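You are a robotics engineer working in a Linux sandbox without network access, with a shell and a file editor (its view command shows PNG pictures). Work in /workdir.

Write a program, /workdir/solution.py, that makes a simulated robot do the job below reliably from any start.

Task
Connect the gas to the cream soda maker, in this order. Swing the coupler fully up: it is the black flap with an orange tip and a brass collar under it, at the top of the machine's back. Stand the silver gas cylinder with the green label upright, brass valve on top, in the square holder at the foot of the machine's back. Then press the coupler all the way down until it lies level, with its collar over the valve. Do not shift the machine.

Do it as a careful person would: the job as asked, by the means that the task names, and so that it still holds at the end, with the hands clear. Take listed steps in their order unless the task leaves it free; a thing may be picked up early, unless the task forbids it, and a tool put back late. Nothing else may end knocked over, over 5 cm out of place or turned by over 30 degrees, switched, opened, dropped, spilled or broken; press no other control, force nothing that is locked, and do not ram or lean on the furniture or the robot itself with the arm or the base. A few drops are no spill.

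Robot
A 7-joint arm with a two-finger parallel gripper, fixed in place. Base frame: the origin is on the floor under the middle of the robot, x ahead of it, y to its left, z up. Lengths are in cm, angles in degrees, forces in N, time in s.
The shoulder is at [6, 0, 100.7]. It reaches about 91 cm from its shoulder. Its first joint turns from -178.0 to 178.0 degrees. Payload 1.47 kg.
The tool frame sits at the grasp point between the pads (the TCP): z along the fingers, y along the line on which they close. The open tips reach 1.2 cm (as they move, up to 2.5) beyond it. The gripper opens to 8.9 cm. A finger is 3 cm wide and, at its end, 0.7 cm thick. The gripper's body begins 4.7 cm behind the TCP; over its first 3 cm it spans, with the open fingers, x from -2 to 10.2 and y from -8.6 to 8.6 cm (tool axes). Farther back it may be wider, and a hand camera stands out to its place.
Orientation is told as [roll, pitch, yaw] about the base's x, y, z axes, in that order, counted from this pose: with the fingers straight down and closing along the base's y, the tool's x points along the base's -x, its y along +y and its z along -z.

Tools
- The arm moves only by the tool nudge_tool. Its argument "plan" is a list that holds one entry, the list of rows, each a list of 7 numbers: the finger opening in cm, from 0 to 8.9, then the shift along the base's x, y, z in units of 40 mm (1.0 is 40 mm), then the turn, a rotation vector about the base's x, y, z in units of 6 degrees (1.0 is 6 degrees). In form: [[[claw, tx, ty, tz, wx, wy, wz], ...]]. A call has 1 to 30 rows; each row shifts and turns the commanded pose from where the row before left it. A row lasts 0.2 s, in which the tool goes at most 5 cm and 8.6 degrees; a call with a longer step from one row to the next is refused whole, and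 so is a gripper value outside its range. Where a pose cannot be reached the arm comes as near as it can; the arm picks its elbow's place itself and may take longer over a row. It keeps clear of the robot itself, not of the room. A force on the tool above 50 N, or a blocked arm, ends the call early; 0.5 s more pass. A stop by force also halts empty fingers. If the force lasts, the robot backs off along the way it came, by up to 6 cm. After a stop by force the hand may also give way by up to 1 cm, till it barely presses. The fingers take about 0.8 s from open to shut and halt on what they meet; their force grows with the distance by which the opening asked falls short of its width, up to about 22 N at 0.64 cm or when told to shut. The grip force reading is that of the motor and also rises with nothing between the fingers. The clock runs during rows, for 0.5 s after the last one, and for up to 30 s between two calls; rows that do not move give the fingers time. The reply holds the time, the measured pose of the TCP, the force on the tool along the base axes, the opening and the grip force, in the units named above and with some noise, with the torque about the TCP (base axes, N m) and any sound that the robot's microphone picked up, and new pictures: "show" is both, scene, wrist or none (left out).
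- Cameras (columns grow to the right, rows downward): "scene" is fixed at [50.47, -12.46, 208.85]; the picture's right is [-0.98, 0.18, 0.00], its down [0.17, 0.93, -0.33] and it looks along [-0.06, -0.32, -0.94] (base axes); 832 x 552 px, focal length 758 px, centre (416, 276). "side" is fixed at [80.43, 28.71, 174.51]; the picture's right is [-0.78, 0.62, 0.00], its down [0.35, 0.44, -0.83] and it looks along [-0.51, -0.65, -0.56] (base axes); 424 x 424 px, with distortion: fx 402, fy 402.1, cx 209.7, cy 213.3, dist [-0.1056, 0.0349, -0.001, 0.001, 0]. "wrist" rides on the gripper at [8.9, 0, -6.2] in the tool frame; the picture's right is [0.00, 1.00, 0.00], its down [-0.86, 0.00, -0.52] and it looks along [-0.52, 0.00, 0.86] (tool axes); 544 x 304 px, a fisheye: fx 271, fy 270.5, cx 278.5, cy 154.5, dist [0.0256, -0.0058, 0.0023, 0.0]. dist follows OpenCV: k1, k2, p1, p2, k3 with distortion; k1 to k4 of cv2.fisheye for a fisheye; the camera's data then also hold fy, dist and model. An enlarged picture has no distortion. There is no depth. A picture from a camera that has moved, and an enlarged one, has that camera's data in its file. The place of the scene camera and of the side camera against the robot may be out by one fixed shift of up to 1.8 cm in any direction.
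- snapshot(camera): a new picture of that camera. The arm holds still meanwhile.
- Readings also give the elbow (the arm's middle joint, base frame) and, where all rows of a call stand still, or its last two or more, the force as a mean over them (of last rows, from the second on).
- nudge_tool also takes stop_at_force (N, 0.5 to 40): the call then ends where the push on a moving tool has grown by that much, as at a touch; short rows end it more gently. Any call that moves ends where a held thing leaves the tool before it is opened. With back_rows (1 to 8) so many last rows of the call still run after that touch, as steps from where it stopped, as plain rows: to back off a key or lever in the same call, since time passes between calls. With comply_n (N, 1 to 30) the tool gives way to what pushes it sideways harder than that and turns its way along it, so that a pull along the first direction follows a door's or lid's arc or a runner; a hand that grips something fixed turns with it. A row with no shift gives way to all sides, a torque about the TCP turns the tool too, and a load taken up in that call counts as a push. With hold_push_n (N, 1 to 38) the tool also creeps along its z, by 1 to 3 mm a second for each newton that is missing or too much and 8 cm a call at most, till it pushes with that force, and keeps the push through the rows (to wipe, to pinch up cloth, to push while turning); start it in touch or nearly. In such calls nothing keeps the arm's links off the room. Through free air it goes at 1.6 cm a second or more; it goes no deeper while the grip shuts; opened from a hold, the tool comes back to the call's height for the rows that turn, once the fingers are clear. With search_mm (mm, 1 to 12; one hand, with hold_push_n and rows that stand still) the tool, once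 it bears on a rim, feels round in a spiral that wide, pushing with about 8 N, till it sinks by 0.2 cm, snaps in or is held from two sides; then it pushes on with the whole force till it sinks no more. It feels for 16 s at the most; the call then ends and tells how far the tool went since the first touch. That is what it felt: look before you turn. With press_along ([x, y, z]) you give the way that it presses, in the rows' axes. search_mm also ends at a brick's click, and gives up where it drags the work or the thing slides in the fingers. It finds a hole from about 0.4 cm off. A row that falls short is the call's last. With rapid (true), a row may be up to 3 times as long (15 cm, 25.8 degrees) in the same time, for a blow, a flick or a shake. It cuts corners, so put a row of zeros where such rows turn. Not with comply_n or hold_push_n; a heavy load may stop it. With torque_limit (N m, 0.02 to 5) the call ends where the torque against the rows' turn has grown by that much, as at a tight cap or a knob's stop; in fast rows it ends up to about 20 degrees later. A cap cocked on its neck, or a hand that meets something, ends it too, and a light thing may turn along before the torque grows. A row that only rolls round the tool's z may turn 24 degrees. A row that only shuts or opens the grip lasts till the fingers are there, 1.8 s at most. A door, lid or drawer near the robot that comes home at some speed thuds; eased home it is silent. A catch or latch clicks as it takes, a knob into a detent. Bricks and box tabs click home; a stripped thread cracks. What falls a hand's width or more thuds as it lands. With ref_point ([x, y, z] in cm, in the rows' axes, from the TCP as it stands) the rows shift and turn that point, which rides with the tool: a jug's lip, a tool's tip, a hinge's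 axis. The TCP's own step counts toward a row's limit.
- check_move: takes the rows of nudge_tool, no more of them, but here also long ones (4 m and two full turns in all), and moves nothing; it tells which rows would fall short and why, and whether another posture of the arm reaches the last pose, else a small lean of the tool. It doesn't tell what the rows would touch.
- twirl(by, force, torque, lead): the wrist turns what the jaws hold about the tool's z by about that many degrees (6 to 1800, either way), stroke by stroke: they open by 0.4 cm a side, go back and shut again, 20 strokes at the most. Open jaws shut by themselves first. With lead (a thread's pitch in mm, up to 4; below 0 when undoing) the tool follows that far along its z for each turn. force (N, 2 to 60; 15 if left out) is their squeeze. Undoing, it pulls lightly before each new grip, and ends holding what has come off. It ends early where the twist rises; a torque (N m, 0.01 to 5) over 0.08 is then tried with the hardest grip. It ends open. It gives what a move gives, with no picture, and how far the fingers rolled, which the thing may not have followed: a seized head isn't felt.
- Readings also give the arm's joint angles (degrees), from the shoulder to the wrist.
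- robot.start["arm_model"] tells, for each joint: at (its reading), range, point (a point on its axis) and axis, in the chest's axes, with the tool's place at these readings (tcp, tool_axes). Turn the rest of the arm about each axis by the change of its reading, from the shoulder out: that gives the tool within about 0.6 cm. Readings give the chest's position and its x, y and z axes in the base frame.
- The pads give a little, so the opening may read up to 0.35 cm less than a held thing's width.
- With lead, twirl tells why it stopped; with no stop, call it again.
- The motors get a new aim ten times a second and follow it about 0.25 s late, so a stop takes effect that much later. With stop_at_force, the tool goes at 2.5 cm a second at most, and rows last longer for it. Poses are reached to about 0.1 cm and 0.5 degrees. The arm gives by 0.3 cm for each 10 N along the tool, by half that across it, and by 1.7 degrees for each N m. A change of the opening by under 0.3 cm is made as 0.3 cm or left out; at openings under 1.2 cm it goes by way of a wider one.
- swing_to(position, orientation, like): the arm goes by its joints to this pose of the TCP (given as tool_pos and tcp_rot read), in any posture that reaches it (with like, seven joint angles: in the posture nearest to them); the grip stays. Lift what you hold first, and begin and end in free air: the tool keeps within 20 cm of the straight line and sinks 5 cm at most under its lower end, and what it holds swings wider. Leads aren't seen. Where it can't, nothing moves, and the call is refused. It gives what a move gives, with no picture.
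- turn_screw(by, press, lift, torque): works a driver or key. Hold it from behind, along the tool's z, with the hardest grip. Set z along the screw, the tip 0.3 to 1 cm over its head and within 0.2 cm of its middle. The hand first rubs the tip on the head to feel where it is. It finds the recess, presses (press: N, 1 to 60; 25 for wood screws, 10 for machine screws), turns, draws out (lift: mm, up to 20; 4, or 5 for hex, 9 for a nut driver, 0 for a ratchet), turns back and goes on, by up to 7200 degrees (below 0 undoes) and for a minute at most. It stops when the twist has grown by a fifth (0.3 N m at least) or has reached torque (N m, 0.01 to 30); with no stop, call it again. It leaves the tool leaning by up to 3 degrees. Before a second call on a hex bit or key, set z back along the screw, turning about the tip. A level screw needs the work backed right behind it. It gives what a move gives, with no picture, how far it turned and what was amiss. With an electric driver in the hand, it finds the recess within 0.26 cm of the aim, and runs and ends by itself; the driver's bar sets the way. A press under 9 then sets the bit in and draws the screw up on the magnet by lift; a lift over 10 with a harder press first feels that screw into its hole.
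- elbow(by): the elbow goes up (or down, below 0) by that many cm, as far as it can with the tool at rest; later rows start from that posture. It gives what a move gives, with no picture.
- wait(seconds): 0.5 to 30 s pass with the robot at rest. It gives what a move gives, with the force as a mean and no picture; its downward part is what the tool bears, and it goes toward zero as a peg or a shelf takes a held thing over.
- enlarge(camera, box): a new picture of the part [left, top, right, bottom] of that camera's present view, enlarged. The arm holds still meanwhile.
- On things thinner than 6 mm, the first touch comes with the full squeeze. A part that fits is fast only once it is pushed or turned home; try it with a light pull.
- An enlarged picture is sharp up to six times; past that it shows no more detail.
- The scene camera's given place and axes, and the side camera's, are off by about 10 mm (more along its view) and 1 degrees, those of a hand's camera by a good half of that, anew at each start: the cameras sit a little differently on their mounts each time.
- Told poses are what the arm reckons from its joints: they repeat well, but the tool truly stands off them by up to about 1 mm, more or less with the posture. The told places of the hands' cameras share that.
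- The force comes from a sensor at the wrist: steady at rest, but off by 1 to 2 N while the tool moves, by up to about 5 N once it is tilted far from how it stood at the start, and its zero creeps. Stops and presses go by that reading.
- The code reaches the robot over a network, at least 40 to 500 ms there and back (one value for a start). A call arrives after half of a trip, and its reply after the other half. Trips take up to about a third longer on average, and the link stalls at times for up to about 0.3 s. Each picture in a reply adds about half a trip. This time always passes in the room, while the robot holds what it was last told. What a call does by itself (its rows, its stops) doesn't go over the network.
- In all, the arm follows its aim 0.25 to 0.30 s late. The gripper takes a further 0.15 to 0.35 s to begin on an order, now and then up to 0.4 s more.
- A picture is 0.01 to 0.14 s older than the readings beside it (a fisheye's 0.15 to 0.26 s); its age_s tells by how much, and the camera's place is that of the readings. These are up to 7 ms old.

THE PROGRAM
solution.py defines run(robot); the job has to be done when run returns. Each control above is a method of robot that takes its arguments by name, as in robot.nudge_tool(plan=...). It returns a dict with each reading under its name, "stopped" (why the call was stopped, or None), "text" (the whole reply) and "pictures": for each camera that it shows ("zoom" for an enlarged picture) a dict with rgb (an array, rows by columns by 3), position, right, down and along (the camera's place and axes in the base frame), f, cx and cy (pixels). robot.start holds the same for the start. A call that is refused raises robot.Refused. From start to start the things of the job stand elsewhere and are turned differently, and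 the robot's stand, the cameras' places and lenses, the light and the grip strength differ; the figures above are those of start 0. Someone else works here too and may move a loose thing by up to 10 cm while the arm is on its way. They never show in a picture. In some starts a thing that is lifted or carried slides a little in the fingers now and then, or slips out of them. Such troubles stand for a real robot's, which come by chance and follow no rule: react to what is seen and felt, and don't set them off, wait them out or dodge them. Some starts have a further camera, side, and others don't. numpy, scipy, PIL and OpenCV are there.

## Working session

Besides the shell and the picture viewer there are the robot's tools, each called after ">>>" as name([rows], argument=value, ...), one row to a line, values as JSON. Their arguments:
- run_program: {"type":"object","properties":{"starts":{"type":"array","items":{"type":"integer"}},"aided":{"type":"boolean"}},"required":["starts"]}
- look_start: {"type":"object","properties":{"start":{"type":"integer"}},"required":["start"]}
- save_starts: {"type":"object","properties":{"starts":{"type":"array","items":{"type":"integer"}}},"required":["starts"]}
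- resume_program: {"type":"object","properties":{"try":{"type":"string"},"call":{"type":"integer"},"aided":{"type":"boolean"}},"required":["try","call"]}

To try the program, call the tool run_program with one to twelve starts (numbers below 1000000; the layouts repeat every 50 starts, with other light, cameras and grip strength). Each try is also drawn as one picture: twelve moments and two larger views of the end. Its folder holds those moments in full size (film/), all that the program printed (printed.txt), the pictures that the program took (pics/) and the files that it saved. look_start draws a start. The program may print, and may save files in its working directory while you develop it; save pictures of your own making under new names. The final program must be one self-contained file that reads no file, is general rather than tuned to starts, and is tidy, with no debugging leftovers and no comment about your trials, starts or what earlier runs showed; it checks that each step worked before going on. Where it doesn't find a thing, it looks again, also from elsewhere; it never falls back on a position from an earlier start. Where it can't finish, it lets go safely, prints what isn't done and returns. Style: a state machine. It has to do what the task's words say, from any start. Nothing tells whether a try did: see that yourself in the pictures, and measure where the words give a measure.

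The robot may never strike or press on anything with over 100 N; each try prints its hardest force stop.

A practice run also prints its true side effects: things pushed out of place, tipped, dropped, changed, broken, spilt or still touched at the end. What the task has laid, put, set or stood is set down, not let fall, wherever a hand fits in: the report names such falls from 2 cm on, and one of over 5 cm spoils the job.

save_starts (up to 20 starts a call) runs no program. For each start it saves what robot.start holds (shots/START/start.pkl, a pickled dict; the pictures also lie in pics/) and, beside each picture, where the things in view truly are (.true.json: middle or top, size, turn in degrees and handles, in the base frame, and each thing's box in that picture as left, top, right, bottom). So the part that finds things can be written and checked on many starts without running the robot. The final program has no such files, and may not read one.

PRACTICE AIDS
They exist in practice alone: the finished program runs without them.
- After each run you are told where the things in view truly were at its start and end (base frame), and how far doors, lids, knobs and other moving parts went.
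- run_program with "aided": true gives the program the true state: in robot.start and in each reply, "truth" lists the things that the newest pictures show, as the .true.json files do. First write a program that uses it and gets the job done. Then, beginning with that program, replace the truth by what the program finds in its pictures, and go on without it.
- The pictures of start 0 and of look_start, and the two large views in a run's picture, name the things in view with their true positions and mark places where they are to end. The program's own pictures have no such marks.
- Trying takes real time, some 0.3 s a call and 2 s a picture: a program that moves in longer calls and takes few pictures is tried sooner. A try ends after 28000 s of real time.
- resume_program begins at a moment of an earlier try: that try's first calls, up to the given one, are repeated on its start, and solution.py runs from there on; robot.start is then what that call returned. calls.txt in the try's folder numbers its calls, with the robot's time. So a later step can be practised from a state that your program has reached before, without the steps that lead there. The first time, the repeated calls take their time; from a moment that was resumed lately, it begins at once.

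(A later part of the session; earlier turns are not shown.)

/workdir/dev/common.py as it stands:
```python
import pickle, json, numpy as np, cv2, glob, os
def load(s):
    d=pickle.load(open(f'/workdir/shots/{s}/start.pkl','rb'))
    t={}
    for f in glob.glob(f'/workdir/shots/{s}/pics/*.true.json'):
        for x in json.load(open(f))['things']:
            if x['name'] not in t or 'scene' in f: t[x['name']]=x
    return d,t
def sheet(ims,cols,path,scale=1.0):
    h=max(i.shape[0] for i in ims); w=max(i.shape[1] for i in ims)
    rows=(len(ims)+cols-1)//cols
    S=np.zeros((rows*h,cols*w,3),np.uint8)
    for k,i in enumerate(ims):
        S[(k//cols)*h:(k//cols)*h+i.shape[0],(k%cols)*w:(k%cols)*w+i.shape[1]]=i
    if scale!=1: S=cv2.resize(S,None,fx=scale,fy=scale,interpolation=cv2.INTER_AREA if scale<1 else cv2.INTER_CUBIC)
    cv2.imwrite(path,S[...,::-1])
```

View /workdir/dev/a.png

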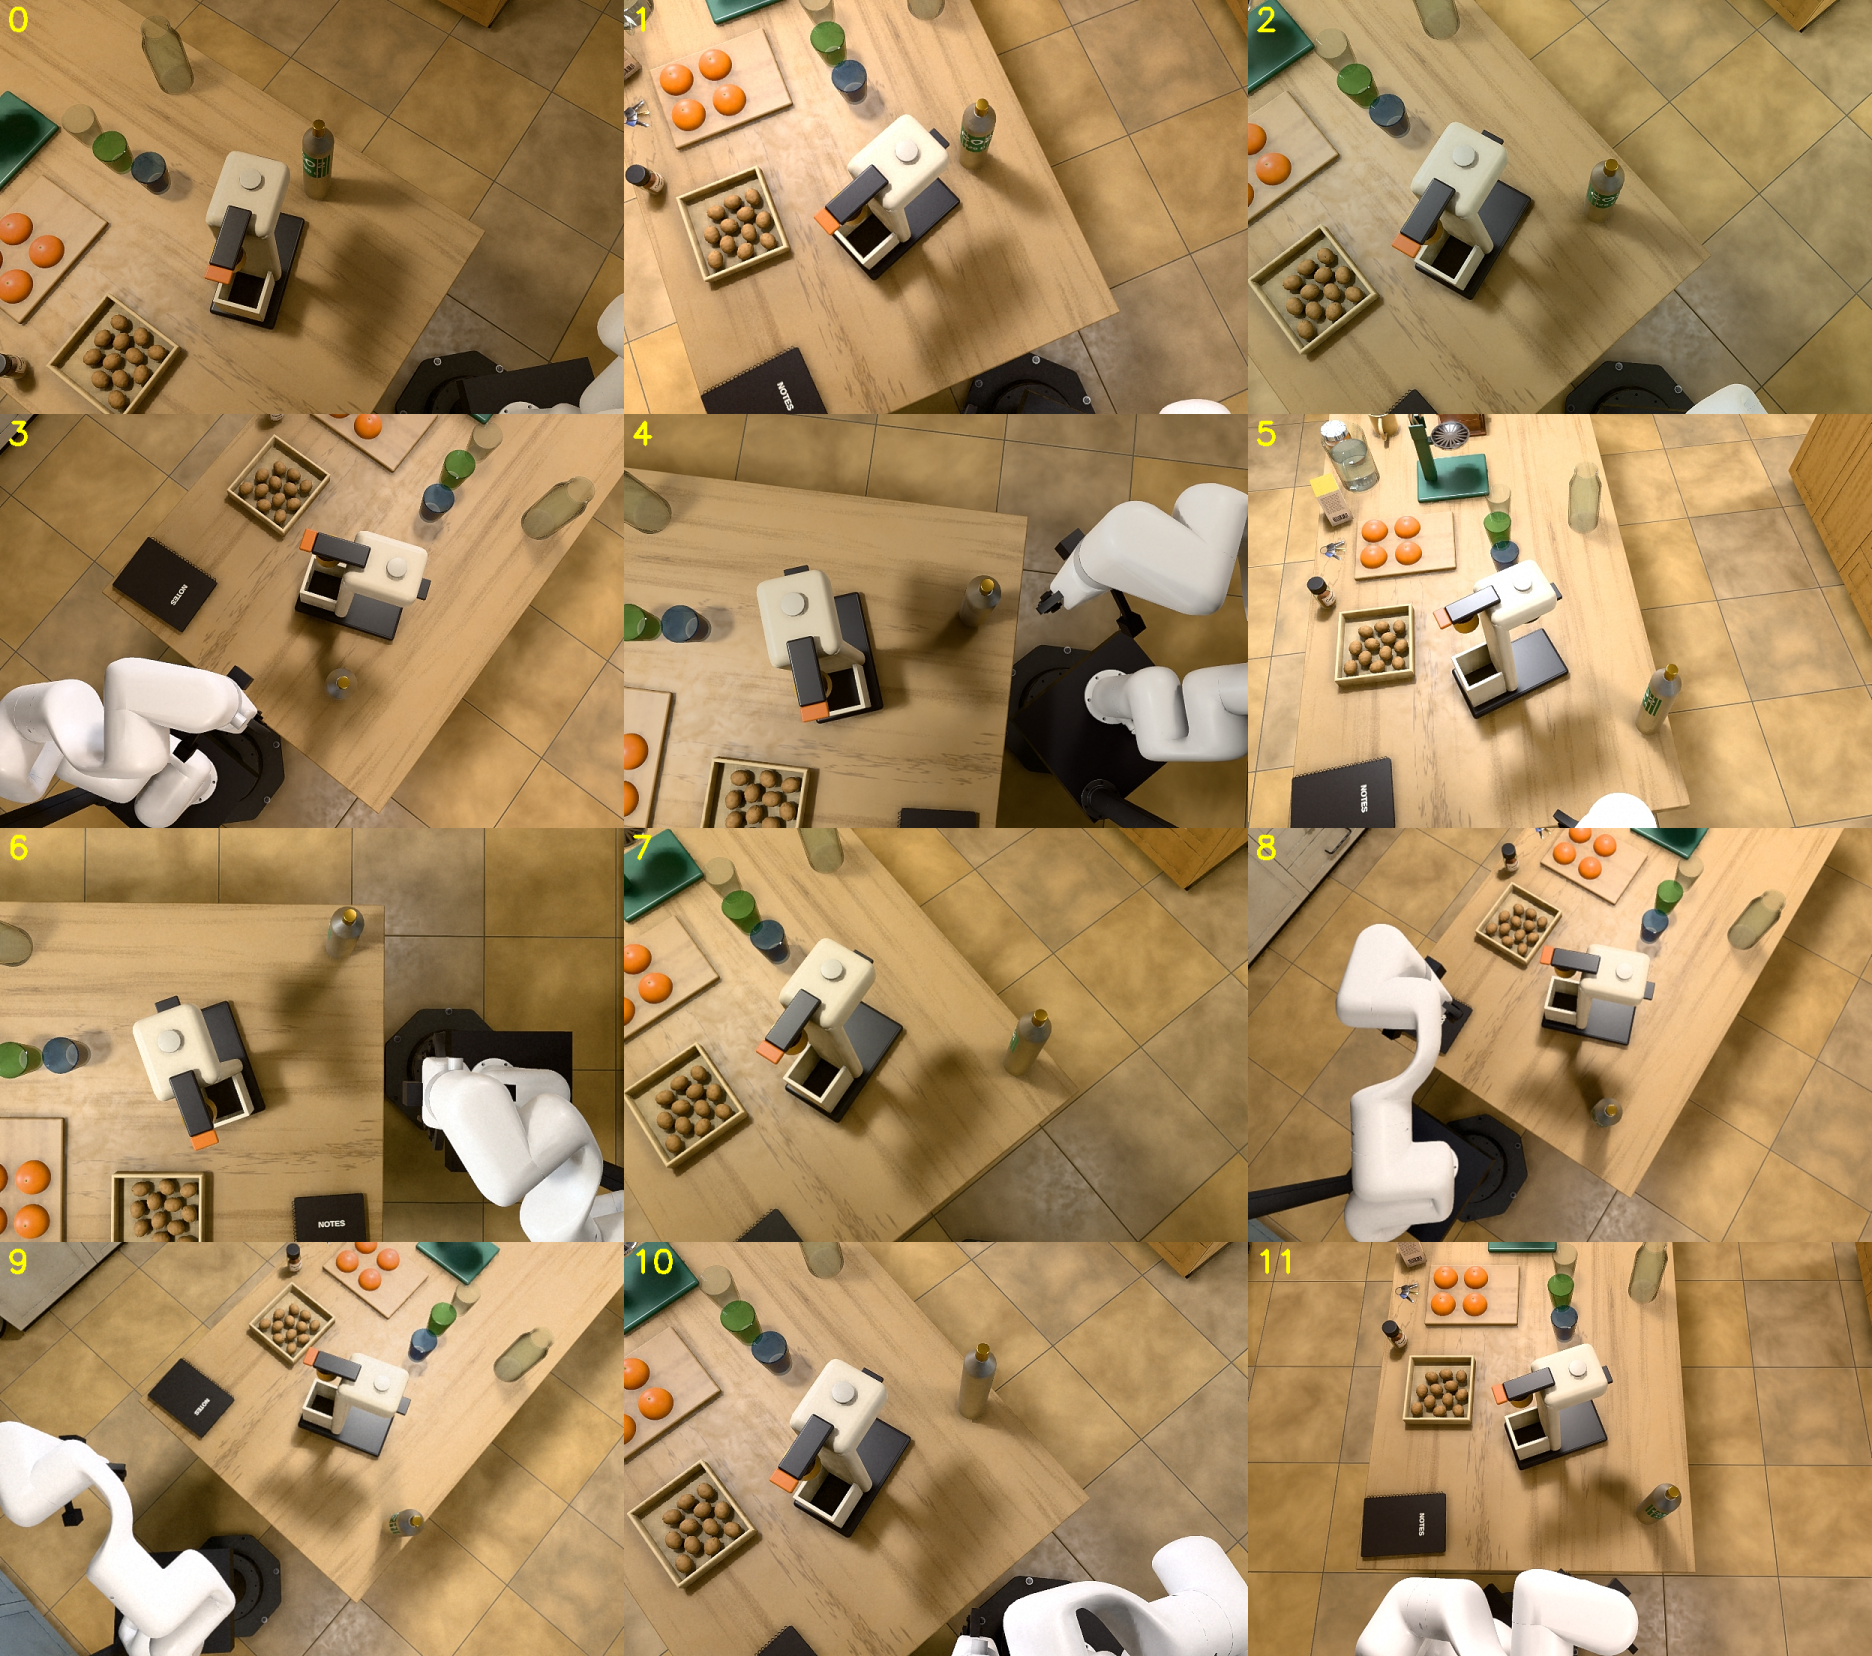

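View /workdir/dev/b.png

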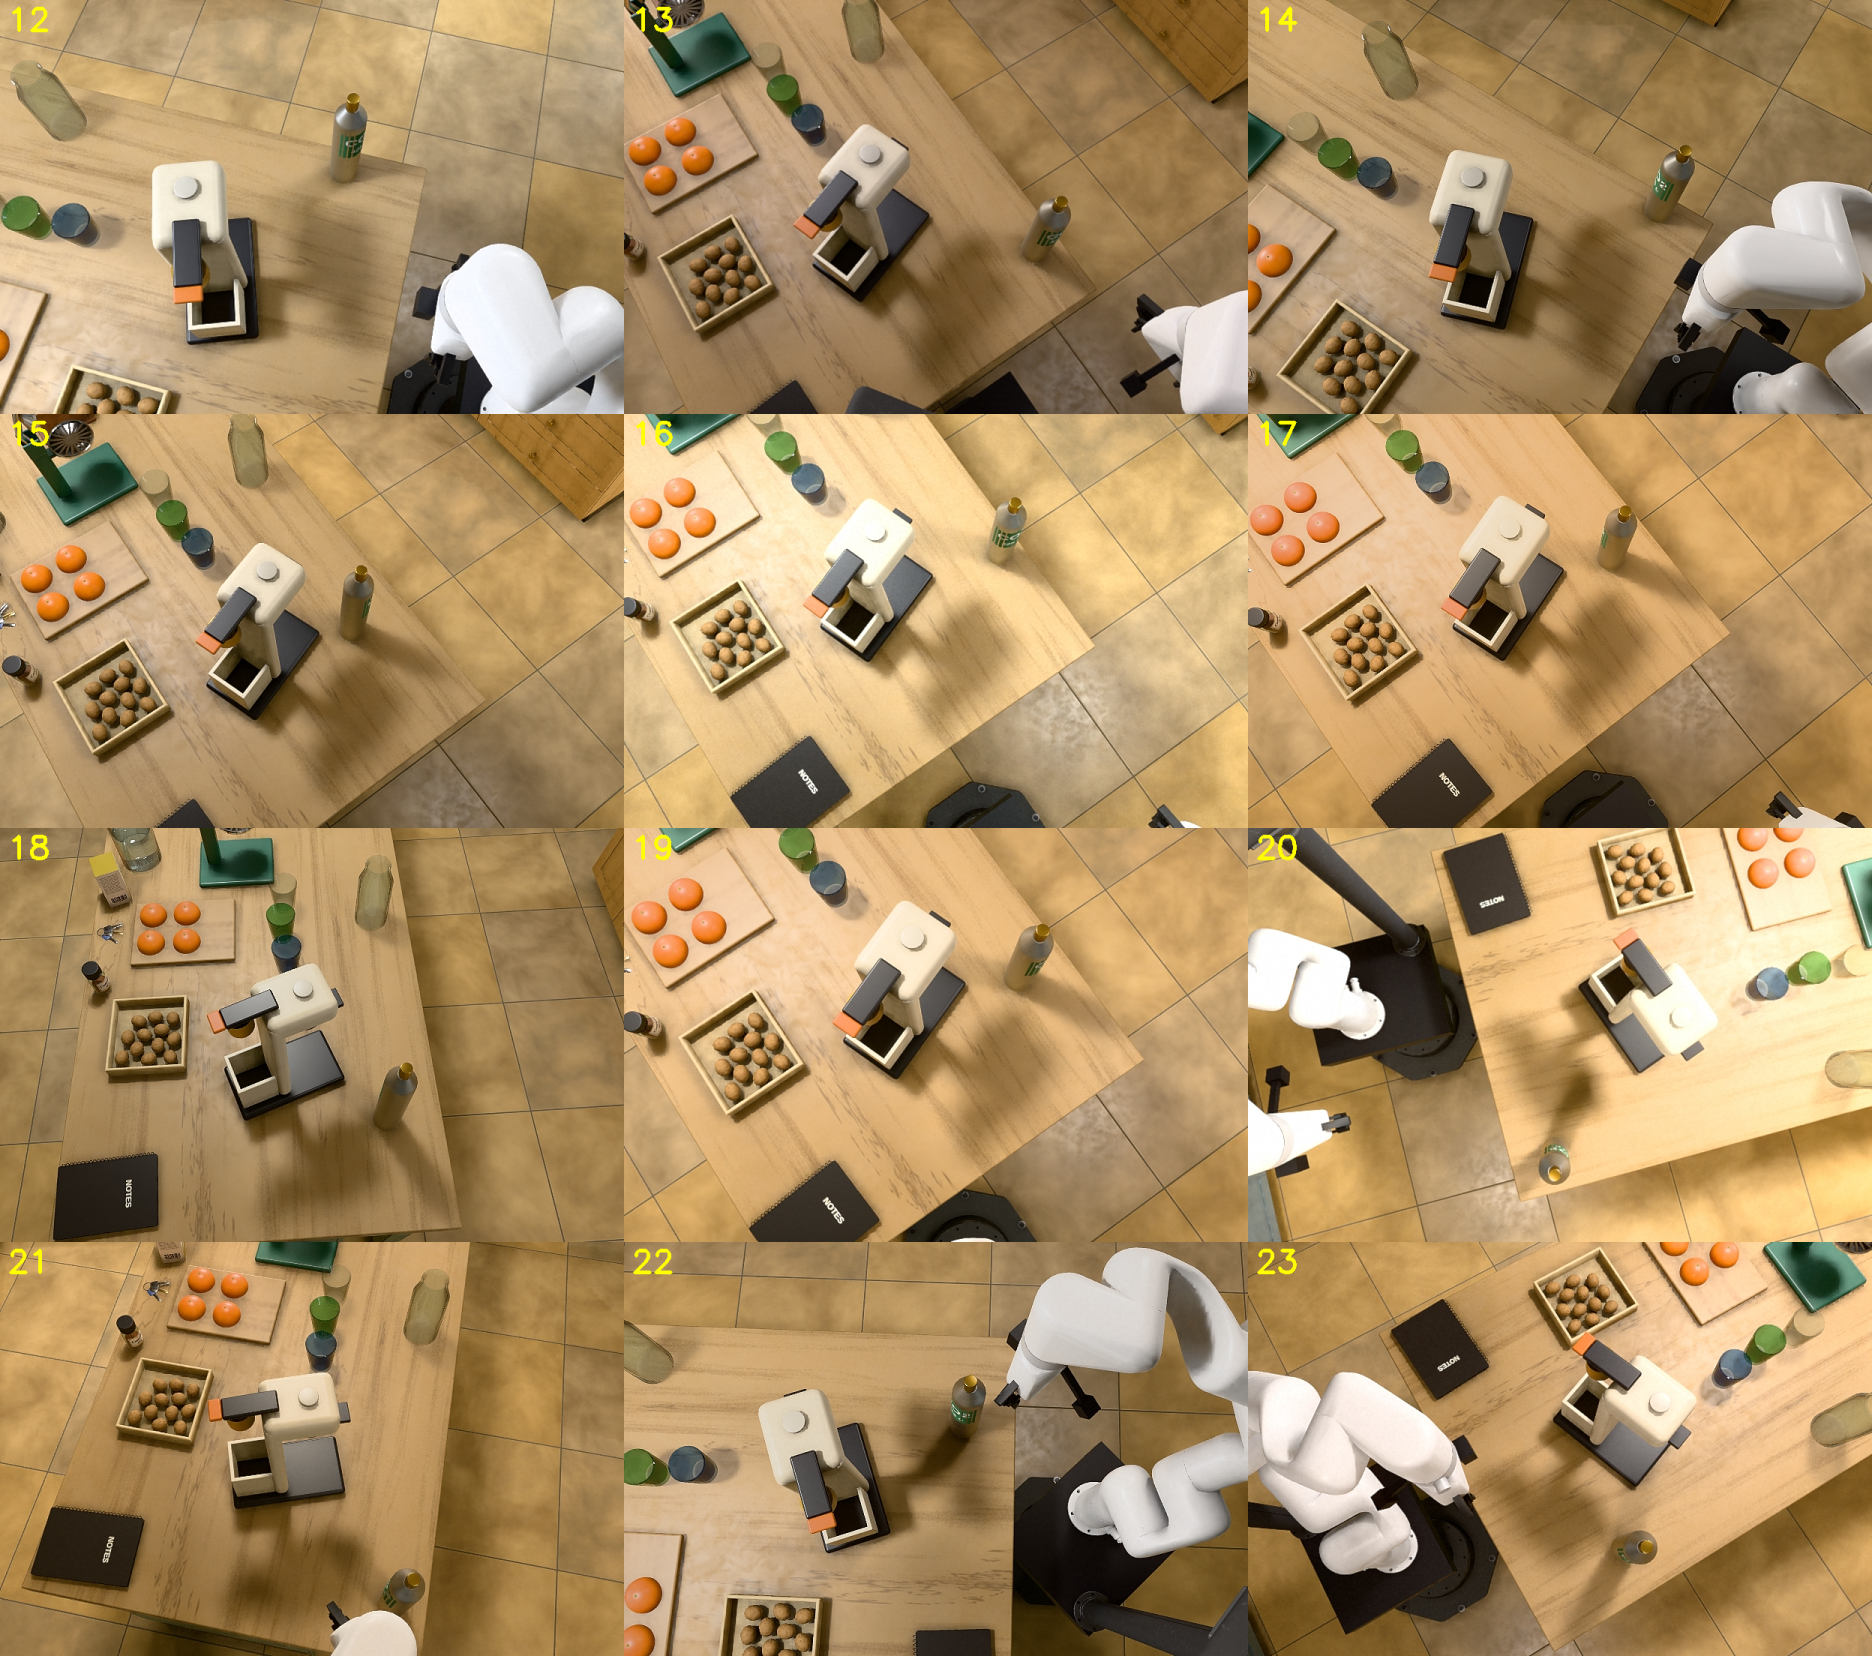

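```bash
cd /workdir/dev; cat >> common.py <<'E'
def mframe(t):
    c=t['gas cylinder coupler']
    a=np.array(c['axis'][:2]); yaw=round(np.degrees(np.arctan2(a[1],a[0]))/5)*5
    if 'gas cylinder bay' in t: yaw=t['gas cylinder bay']['yaw']
    y=np.radians(yaw); R=np.array([[np.cos(y),-np.sin(y),0],[np.sin(y),np.cos(y),0],[0,0,1]])
    if 'gas cylinder bay' in t: o=np.array(t['gas cylinder bay']['top'])
    else: o=np.array(c['pivot'])+R@[0,6.42,0]
    o[2]=90
    return o,R,yaw
E
python3 -c "
from common import *
np.set_printoptions(precision=1,suppress=True)
P=[]
for s in range(30):
    d,t=load(s); o,R,yaw=mframe(t)
    m=lambda p:R.T@(np.array(p)-o)
    g=t['spare gas cylinder']['centre']
    print(s,yaw,'sh',m([6,0,100.7])[:2],'d %.0f'%np.hypot(o[0]-6,o[1]),'cyl',m(g)[:2],'dc %.0f'%np.hypot(g[0]-6,g[1]),'tcp',m(d['tool_pos'])[:2],'cam',m(d['pictures']['scene']['position']),'side',m(d['pictures']['side']['position']))
    P.append(m(t['gas cylinder coupler']['pivot']))
print(np.mean(P,0).round(3).tolist())
d,t=load(3);o,R,yaw=mframe(t)
for k,v in t.items():
    for kk in('centre','top','pivot'):
        if kk in v: print(k,kk,R.T@(np.array(v[kk])-o))
    if 'handles' in v: print(k,'h',R.T@(np.array(v['handles'][0])-o))
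"
cat > /workdir/solution.py <<'E'
import numpy as np, cv2
def run(robot):
    t={x['name']:x for x in robot.start['truth']}
    b=t['gas cylinder coupler']['box']
    cx,cy=(b[0]+b[2])/2,(b[1]+b[3])/2
    print(robot.start['truth'])
    r=robot.enlarge(camera='scene',box=[330,130,620,400])
    print({k:(v if k!='rgb' else v.shape) for k,v in r['pictures']['zoom'].items()}, r['text'])
    r=robot.check_move(plan=[[[8.9,5,0,0,0,0,0],[8.9,15,0,0,0,0,0]]])
    print(r)
    r=robot.enlarge(camera='wrist',box=[100,50,400,300])
    print({k:(v if k!='rgb' else v.shape) for k,v in r['pictures']['zoom'].items()}, r['text'])
    r=robot.nudge_tool(plan=[[[8.9,0,0,1,0,0,0]]],show='wrist')
    print({k:v for k,v in r.items() if k!='pictures'})
    import os; print(os.getcwd(), os.listdir('.'), os.path.exists('/workdir/dev'))
E
```

```text
0 -25.0 sh [-64.9  10.4] d 66 cyl [ -7.3 -27.6] dc 69 tcp [-45.8  29.1] cam [-19.3  17.9 118.8] side [-9.5 67.8 84.5]
1 -25.0 sh [-61.9   4. ] d 62 cyl [ -1.1 -28. ] dc 69 tcp [-36.9  13.5] cam [-22.3   1.3 116.3] side [52.   1.8 78.6]
2 -25.0 sh [-56.8  18.1] d 60 cyl [-20.  -24.2] dc 56 tcp [-35.2  33.8] cam [-26.4   8.8 117.5] side [35.   8.1 95.9]
3 20.0 sh [-54.9  18.2] d 58 cyl [-21.4  -9.8] dc 44 tcp [-30.5   7.5] cam [-25.9  -6.2 117.2] side [-17.1  64.1  85.8]
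4 65.0 sh [-58.   14.8] d 60 cyl [-29.3  -9.7] dc 38 tcp [-41.8  -6.4] cam [-17.3   6.4 119.4] side [  3.6  76.  123.2]
5 65.0 sh [-61.   21.2] d 65 cyl [-26.3 -29.4] dc 61 tcp [-47.5  -1.8] cam [-50.9   8.7 115.8] side [-27.3  58.3  89.5]
6 20.0 sh [-59.6  19.9] d 63 cyl [-33.6 -22.5] dc 50 tcp [-35.6   8.1] cam [-19.9  -6.3 122.3] side [47.2 -0.8 82.8]
7 -25.0 sh [-58.1  29.2] d 65 cyl [-31.6 -25.4] dc 61 tcp [-34.1  41.1] cam [-33.1  11.5 116.8] side [-4.7 60.3 92.2]
8 20.0 sh [-51.5  27.6] d 58 cyl [-27.3 -15.8] dc 50 tcp [-14.3  23.9] cam [-32.9  -6.4 116.2] side [47.6  0.7 82.2]
9 -25.0 sh [-61.4  19.8] d 65 cyl [-23.3 -29.5] dc 62 tcp [-39.5  35.1] cam [-33.2 -12.5 119.1] side [ 35.8 -11.8  94.9]
10 -25.0 sh [-61.9   4. ] d 62 cyl [-14.2 -32.2] dc 60 tcp [-36.7  13. ] cam [-26.4   7.7 118.6] side [-11.6  60.1  82.9]
11 65.0 sh [-54.5  24.2] d 60 cyl [-28.4 -21.9] dc 53 tcp [-42.8   0.2] cam [-38.    2.6 118.1] side [ 1.4 51.5 92.9]
12 20.0 sh [-57.9  24.6] d 63 cyl [-27.5 -28.5] dc 61 tcp [-35.   10.9] cam [-15.6  21.5 114.6] side [ 47.6  19.2 129. ]
13 110.0 sh [-57.9  12.9] d 59 cyl [-30.1 -26.7] dc 48 tcp [-55.6 -13.7] cam [-33.4  15.5 119. ] side [ 6.9 55.1 85.7]
14 20.0 sh [-64.7   5.8] d 65 cyl [-33.3 -27.7] dc 46 tcp [-38.8  -0.6] cam [-21.3  20.5 117.5] side [-85.3 -53.6  84.2]
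15 110.0 sh [-62.2  30.4] d 69 cyl [-12.2 -24.4] dc 74 tcp [-64.1   3.8] cam [-31.3  21.  122.1] side [ 22.1  -2.1 107.8]
16 110.0 sh [-68.6  27.4] d 74 cyl [-15.7 -32.7] dc 80 tcp [-68.9   0.7] cam [-25.5   6.4 126.8] side [ -4.6  76.7 128.8]
17 110.0 sh [-62.2  30.4] d 69 cyl [-13.9 -27.5] dc 75 tcp [-64.3   3.7] cam [-22.2   7.7 124.4] side [32.2 34.  88.5]
18 -25.0 sh [-58.1  29.2] d 65 cyl [-19.  -23.9] dc 66 tcp [-34.4  41.6] cam [-44.    6.4 114.3] side [-35.8  62.7  92.5]
19 -25.0 sh [-48.2  41.6] d 64 cyl [-14.9 -26.6] dc 76 tcp [-22.4  48.3] cam [-21.5   7.8 117.4] side [10.2 65.5 88.5]
20 110.0 sh [-55.7  33.4] d 65 cyl [-32.8 -22.4] dc 60 tcp [-61.    7.2] cam [-21.6  -6.8 124.2] side [-76.7 -51.1  94.9]
21 65.0 sh [-61.3   5.4] d 62 cyl [-32.1 -24.6] dc 42 tcp [-42.7 -13.8] cam [-44.3  -5.3 120.2] side [ 48.9 -10.5  81.4]
22 65.0 sh [-53.2  13.1] d 55 cyl [-28.5 -12. ] dc 35 tcp [-37.4  -8.3] cam [-13.7  13.1 118. ] side [ 73.  -13.6 105.6]
23 20.0 sh [-54.9  18.2] d 58 cyl [-19.2 -25.7] dc 57 tcp [-30.9   6.4] cam [-29.5 -13.5 117.6] side [17.3 36.  95.1]
24 -25.0 sh [-55.1  22.8] d 60 cyl [-29.3 -22.6] dc 52 tcp [-32.2  36.5] cam [-26.4   4.7 117.6] side [  5.4  80.5 118.3]
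25 65.0 sh [-61.3   5.4] d 62 cyl [-21.  -23.3] dc 49 tcp [-42.5 -13.6] cam [-37.4 -20.2 115.9] side [ 1.3 44.3 97. ]
26 -25.0 sh [-58.4  13.4] d 60 cyl [-29.3 -14.5] dc 40 tcp [-38.5  31.2] cam [-22.3  28.7 114.3] side [-63.7 -28.1 101. ]
27 20 sh [-61.2  15.2] d 63 cyl [-34.3 -23.7] dc 47 tcp [-36.4   5.2] cam [-52.7 -16.8 118.3] side [-86.1 -55.3  79.2]
28 -25.0 sh [-58.1  29.2] d 65 cyl [ -4.2 -29.4] dc 80 tcp [-34.5  41.8] cam [-28.5 -19.2 113.8] side [ 48.8 -10.7  81.9]
29 20.0 sh [-58.3   8.8] d 59 cyl [-21.2 -11.2] dc 42 tcp [-32.5   2.1] cam [-25.   -6.5 117.1] side [-28.4  51.2  98. ]
[-0.061, -6.428, 35.7]
gas cylinder coupler centre [-0.1 -0.8 34.2]
gas cylinder coupler pivot [-0.1 -6.5 35.7]
gas cylinder coupler h [-0.1 -1.5 35.4]
spare gas cylinder centre [-21.4  -9.8  15. ]
gas cylinder bay top [0. 0. 2.]
soda maker gas button centre [ -0.1 -12.4  35.4]
soda maker gas button h [ -0.1 -12.4  35.7]
soda maker clamp centre [ -0.1 -13.1  27.7]
soda maker clamp h [ -0.1 -18.9  27.5]
soda maker centre [-0.1 -6.9 17.5]
```

>>> run_program(starts=[5], aided=true)

```text
start 5: the program crashed; ended at 0 s after 0 calls; force stops 0; side effects: none; picture: runs/004_start5/film.png
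truly, at the start (base frame, cm): gas cylinder coupler middle [51.7, 45.9, 124.2], turned to -3.0 degrees (shut -3.0, open 110.0); spare gas cylinder middle [66.5, 10.0, 105.0], turned -153.0 degrees; gas cylinder bay top [51.0, 46.3, 92.0], turned 65.0 degrees
truly, at the end (base frame, cm): gas cylinder coupler middle [51.7, 45.9, 124.2], turned to -3.0 degrees (shut -3.0, open 110.0); spare gas cylinder middle [66.5, 10.0, 105.0], turned -153.0 degrees; gas cylinder bay top [51.0, 46.3, 92.0], turned 65.0 degrees
truly, parts that move: gas cylinder coupler turns from -3 (shut) to 110 (open) degrees: -3 at the start, -3 to -3 on the way, -3 at the end
Traceback (most recent call last):
  File "solution.py", line 4, in run
    b=t['gas cylinder coupler']['box']
      ~~~~~~~~~~~~~~~~~~~~~~~~~^^^^^^^
KeyError: 'box'
```

```bash
cd /workdir; cat > /workdir/solution.py <<'E'
import numpy as np, cv2
def run(robot):
    print(robot.start['truth'])
    r=robot.enlarge(camera='scene',box=[200,170,480,420])
    print({k:(v if k!='rgb' else v.shape) for k,v in r['pictures']['zoom'].items()}, r['text'])
    r=robot.check_move(plan=[[[8.9,5,0,0,0,0,0],[8.9,15,0,0,0,0,0]]])
    print(r)
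    r=robot.enlarge(camera='wrist',box=[100,50,400,300])
    print({k:(v if k!='rgb' else v.shape) for k,v in r['pictures']['zoom'].items()}, r['text'])
    r=robot.nudge_tool(plan=[[[8.9,0,0,1,0,0,0]]],show='wrist')
    print({k:v for k,v in r.items() if k!='pictures'})
E
```

```text
(no output)
```

>>> run_program(starts=[5], aided=true)

```text
start 5: the program ran to its end; ended at 2 s after 4 calls; force stops 0; side effects: none; picture: runs/005_start5/film.png
truly, at the start (base frame, cm): gas cylinder coupler middle [51.7, 45.9, 124.2], turned to -3.0 degrees (shut -3.0, open 110.0); spare gas cylinder middle [66.5, 10.0, 105.0], turned -153.0 degrees; gas cylinder bay top [51.0, 46.3, 92.0], turned 65.0 degrees
truly, at the end (base frame, cm): gas cylinder coupler middle [51.7, 45.9, 124.2], turned to -3.0 degrees (shut -3.0, open 110.0); spare gas cylinder middle [66.5, 10.0, 105.0], turned -153.0 degrees; gas cylinder bay top [51.0, 46.3, 92.0], turned 65.0 degrees
truly, parts that move: gas cylinder coupler turns from -3 (shut) to 110 (open) degrees: -3 at the start, -3 to -3 on the way, -3 at the end
': 0.032, 'rgb': (552, 832, 3)} 2.21 times; it has an f, cx and cy of its own
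{'stopped': None, 'text': 'would fall short: row 2 (row 2: the arm is stretched; short by 54.4 cm and 0.0 degrees; no clear posture reaches the last pose from here)', 'would fall short': 'row 2 (row 2: the arm is stretched; short by 54.4 cm and 0.0 degrees; no clear posture reaches the last pose from here)', 'truth': [{'name': 'gas cylinder coupler', 'centre': [51.7, 45.9, 124.2], 'handles': [[52.3, 45.7, 125.4]], 'moves': 'turns', 'axis': [0.42, 0.91, 0.0], 'pivot': [56.8, 43.5, 125.7], 'now': -3.0, 'shut_open': [-3.0, 110.0]}, {'name': 'spare gas cylinder', 'centre': [66.5, 10.0, 105.0], 'size': [6.0, 6.0, 30.0], 'yaw': -153.0, 'tilt': 0, 'foot_top_z': [90.0, 120.0]}, {'name': 'gas cylinder bay', 'top': [51.0, 46.3, 92.0], 'size': [7.2, 7.2], 'yaw': 65.0}], 'pictures': {}}
{'position': array([ 23.98,   2.49, 129.19]), 'right': array([ 0.0024,  1.    , -0.0022]), 'down': array([ 0.8574, -0.001 ,  0.5147]), 'along': array([ 0.5147, -0.0031, -0.8574]), 'f': 391.5, 'cx': 336.0, 'cy': 227.4, 'age_s': 0.214, 'rgb': (544, 544, 3)} 1.44 times; it has an f, cx and cy of its own
{'stopped': None, 'text': "time_s: 1.9\ntool_pos: [32.56, 2.49, 126.91]\ntcp_rot: [0.0, 0.0, -0.2]\nforce: [0.0, 0.1, 0.0]\ntorque: [0.0, -0.01, -0.01]\nwidth: 8.88\ngrip_force: 0.0\njoint angles: [44.7, -29.3, -20.7, 88.9, -11.3, 118.4, -158.7]\nelbow: [0.2, -8.4, 128.69]\njoints allow a turn about the tool's z of: [360.0, -80.0]\nchest position: [0.01, -0.01, 100.71]\nchest axes: [[1.0, 0.0, 0.0], [0.0, 1.0, 0.0], [0.0, 0.0, 1.0]]", 'time_s': 1.9, 'tool_pos': [32.56, 2.49, 126.91], 'tcp_rot': [0.0, 0.0, -0.2], 'force': [0.0, 0.1, 0.0], 'torque': [0.0, -0.01, -0.01], 'width': 8.88, 'grip_force': 0.0, 'joint angles': [44.7, -29.3, -20.7, 88.9, -11.3, 118.4, -158.7], 'elbow': [0.2, -8.4, 128.69], "joints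 allow a turn about the tool's z of": [360.0, -80.0], 'chest position': [0.01, -0.01, 100.71], 'chest axes': [[1.0, 0.0, 0.0], [0.0, 1.0, 0.0], [0.0, 0.0, 1.0]], 'truth': [{'name': 'gas cylinder coupler', 'centre': [51.7, 45.9, 124.2], 'handles': [[52.3, 45.7, 125.4]], 'moves': 'turns', 'axis': [0.42, 0.91, 0.0], 'pivot': [56.8, 43.5, 125.7], 'now': -3.0, 'shut_open': [-3.0, 110.0]}, {'name': 'spare gas cylinder', 'centre': [66.5, 10.0, 105.0], 'size': [6.0, 6.0, 30.0], 'yaw': -153.0, 'tilt': 0, 'foot_top_z': [90.0, 120.0]}, {'name': 'gas cylinder bay', 'top': [51.0, 46.3, 92.0], 'size': [7.2, 7.2], 'yaw': 65.0}]}
```

```bash
cd /workdir; ls -R runs/005_start5 | head -40; cat runs/005_start5/calls.txt
```

```text
runs/005_start5:
calls.txt
film
film.png
pics
printed.txt
solution.py

runs/005_start5/film:
00_0s.png
01_0s.png
02_0s.png
03_0s.png
04_0s.png
05_0s.png
06_2s.png
07_2s.png
08_2s.png
09_2s.png
10_2s.png
11_2s.png

runs/005_start5/pics:
000_scene.json
000_scene.png
000_side.json
000_side.png
000_wrist.json
000_wrist.png
001_zoom.json
001_zoom.png
003_zoom.json
003_zoom.png
004_wrist.json
004_wrist.png
1 0.1 s enlarge
2 0.5 s check_move
3 0.8 s enlarge
4 1.9 s nudge_tool
```

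View /workdir/runs/005_start5/pics/001_zoom.png

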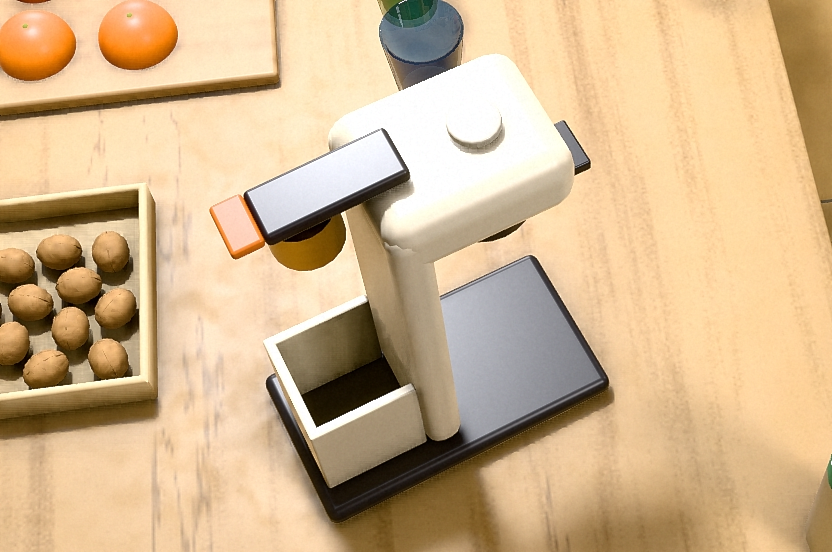

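```bash
cd /workdir/dev; cat > xlib.py <<'E'
import numpy as np, cv2, pickle
from scipy.spatial.transform import Rotation as Rot
np.set_printoptions(precision=2,suppress=True,linewidth=160)
R0=np.diag([-1.,1,-1])
def unit(v): v=np.asarray(v,float); return v/np.linalg.norm(v)
def rotv(v): return Rot.from_rotvec(v).as_matrix()
def rz(d): return rotv([0,0,np.radians(d)])
def rpy2R(r): return Rot.from_euler('xyz',r,degrees=True).as_matrix()@R0
def R2rpy(R): return Rot.from_matrix(R@R0).as_euler('xyz',degrees=True).tolist()
def aim(heading,dip=0,roll=0):
    h,d=np.radians([heading,dip])
    z=np.array([np.cos(h)*np.cos(d),np.sin(h)*np.cos(d),-np.sin(d)])
    x=np.array([np.cos(h)*np.sin(d),np.sin(h)*np.sin(d),np.cos(d)])
    return np.column_stack([x,np.cross(z,x),z])@rz(roll)
class Kin:
    def __init__(s,start):
        m=start['arm_model']; c=np.array(start['chest position'])
        s.at=np.array(m['at']); s.lim=np.array(m['range']); s.pt=np.array(m['point'])+c
        s.ax=np.array([unit(a) for a in m['axis']]); s.tcp=np.array(m['tcp'])+c; s.R=np.array(m['tool_axes']).T
    def fk(s,q):
        R=np.eye(3); t=np.zeros(3); P=[];A=[]
        for i in range(7):
            P.append(R@s.pt[i]+t); A.append(R@s.ax[i])
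            Ri=cv2.Rodrigues(s.ax[i]*np.radians(q[i]-s.at[i]))[0]
            t=t+R@(s.pt[i]-Ri@s.pt[i]); R=R@Ri
        return R@s.tcp+t,R@s.R,np.array(P),np.array(A)
    def ik(s,p,R,q,it=60):
        q=np.array(q,float)
        for k in range(it):
            t,Q,P,A=s.fk(q)
            e=np.r_[p-t,25*cv2.Rodrigues(R@Q.T)[0].ravel()]
            if np.linalg.norm(e)<0.02: break
            J=np.r_[np.cross(A,t-P).T,25*A.T]
            dq=np.degrees(J.T@np.linalg.solve(J@J.T+4*np.eye(6),e))
            dq*=min(1,20/np.abs(dq).max())
            q=np.clip(q+dq,s.lim[:,0],s.lim[:,1])
        return q,np.linalg.norm(e)
class Arm:
    def __init__(s,robot):
        s.robot=robot; s.grip=8.9; s.take(robot.start); s.kin=Kin(robot.start) if 'arm_model' in robot.start else None
    def take(s,r):
        s.r=r
        if 'tool_pos' in r:
            s.p=np.array(r['tool_pos']); s.R=rpy2R(r['tcp_rot']); s.q=np.array(r['joint angles']); s.F=np.array(r['force']); s.w=r['width']
        if r.get('truth'): s.truth={**getattr(s,'truth',{}),**{x['name']:x for x in r['truth']}}
        return r
    def rows(s,poses,step=3.0,turn=7.0):
        p,R=s.p,s.R; out=[]
        for P,Q in poses:
            Q=R if Q is None else Q
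            w=np.degrees(Rot.from_matrix(Q@R.T).as_rotvec()); d=np.array(P)-p
            n=max(1,int(np.ceil(max(np.linalg.norm(d)/step,np.linalg.norm(w)/turn))))
            out+=[[s.grip,*(d/n/4),*(w/n/6)]]*n
            p,R=np.array(P,float),Q
        return [[float(v) for v in r] for r in out]
    def move(s,poses,step=3.0,turn=7.0,**kw):
        rows=s.rows(poses,step,turn)
        for i in range(0,len(rows),30):
            r=s.take(s.robot.nudge_tool(plan=[rows[i:i+30]],**kw))
            if r['stopped']: print('STOP',r['stopped']); break
        return r
    def fingers(s,w,**kw):
        s.grip=w; return s.take(s.robot.nudge_tool(plan=[[[w,0,0,0,0,0,0]]],**kw))
    def swing(s,p,R,like=None):
        kw={} if like is None else {'like':[float(v) for v in like]}
        return s.take(s.robot.swing_to(position=[float(v) for v in p],orientation=R2rpy(R),**kw))
def mframe(t):
    c=t['gas cylinder coupler']
    a=np.array(c['axis'][:2]); yaw=round(np.degrees(np.arctan2(a[1],a[0]))/5)*5
    R=rz(yaw); o=np.array(c['pivot'])+R@[0.0,6.45,0]
    if 'gas cylinder bay' in t: o=(o+np.array(t['gas cylinder bay']['top']))/2
    o[2]=90
    return o,R,yaw
CAM=np.array([8.9,0,-6.2])
E
cat > e1.py <<'E'
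def run(robot):
    a=Arm(robot); o,M,yaw=mframe(a.truth)
    W=lambda *v:o+M@np.array(v,float)
    def log(n): print(n,'p',M.T@(a.p-o),'q',a.q,'F',a.F,'el',M.T@(np.array(a.r['elbow'])-o))
    a.move([(a.p+[0,0,10],None)]); log('up')
    shots=[]
    def view(n,c,head,dip,roll=0,box=[130,0,430,300],swing=False):
        R=aim(yaw+head,dip,roll); p=W(*c)-R@CAM
        if swing: a.swing(p,R)
        else: a.move([(p,R)])
        log(n)
        r=robot.snapshot(camera='wrist'); z=robot.enlarge(camera='wrist',box=box)
        shots.append((n,a.p,a.R,r['pictures']['wrist'],z['pictures']['zoom']))
    view('a',(-32,14,48),-30,0,swing=True)
    view('b',(-32,-4,48),0,0)
    view('c',(-20,-2,50),0,5)
    view('d',(-16,16,50),-48,5)
    view('e',(-20,20,32),-45,10)
    view('f',(-8,26,32),-70,10)
    view('g',(-8,26,36),-70,-20)
    view('h',(-24,2,40),-8,-22)
    view('i',(-24,6,30),-15,10)
    view('j',(-24,24,42),-48,0,roll=60)
    view('k',(-24,24,42),-48,0,roll=-60)
    view('l',(-32,10,48),-60,0)
    view('m',(-32,10,38),-80,0)
    pickle.dump((shots,a.truth),open('shots.pkl','wb'))
E
cat xlib.py e1.py > ../solution.py
```

```text
(no output)
```

>>> run_program(starts=[5], aided=true)

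```text
start 5: the program crashed; ended at 2 s after 2 calls; force stops 0; side effects: none; picture: runs/006_start5/film.png
truly, at the start (base frame, cm): gas cylinder coupler middle [51.7, 45.9, 124.2], turned to -3.0 degrees (shut -3.0, open 110.0); spare gas cylinder middle [66.5, 10.0, 105.0], turned -153.0 degrees; gas cylinder bay top [51.0, 46.3, 92.0], turned 65.0 degrees
truly, at the end (base frame, cm): gas cylinder coupler middle [51.7, 45.9, 124.2], turned to -3.0 degrees (shut -3.0, open 110.0); spare gas cylinder middle [66.5, 10.0, 105.0], turned -153.0 degrees; gas cylinder bay top [51.0, 46.3, 92.0], turned 65.0 degrees
truly, parts that move: gas cylinder coupler turns from -3 (shut) to 110 (open) degrees: -3 at the start, -3 to -3 on the way, -3 at the end
up p [-47.38  -1.83  42.9 ] q [  45.7  -18.4  -23.7   67.4   -9.4  129.2 -162.8] F [ 0.  -0.2 -0.1] el [-66.05  20.81  39.99]
solution.py:83: UserWarning: Gimbal lock detected. Setting third angle to zero since it is not possible to uniquely determine all angles.
  if swing: a.swing(p,R)
Traceback (most recent call last):
  File "solution.py", line 88, in run
    view('a',(-32,14,48),-30,0,swing=True)
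    ~~~~^^^^^^^^^^^^^^^^^^^^^^^^^^^^^^^^^^
  File "solution.py", line 83, in view
    if swing: a.swing(p,R)
              ~~~~~~~^^^^^
  File "solution.py", line 66, in swing
    return s.take(s.robot.swing_to(position=[float(v) for v in p],orientation=R2rpy(R),**kw))
                  ~~~~~~~~~~~~~~~~^^^^^^^^^^^^^^^^^^^^^^^^^^^^^^^^^^^^^^^^^^^^^^^^^^^^^^^^^^
Refused: it found no way there; nothing moved
```

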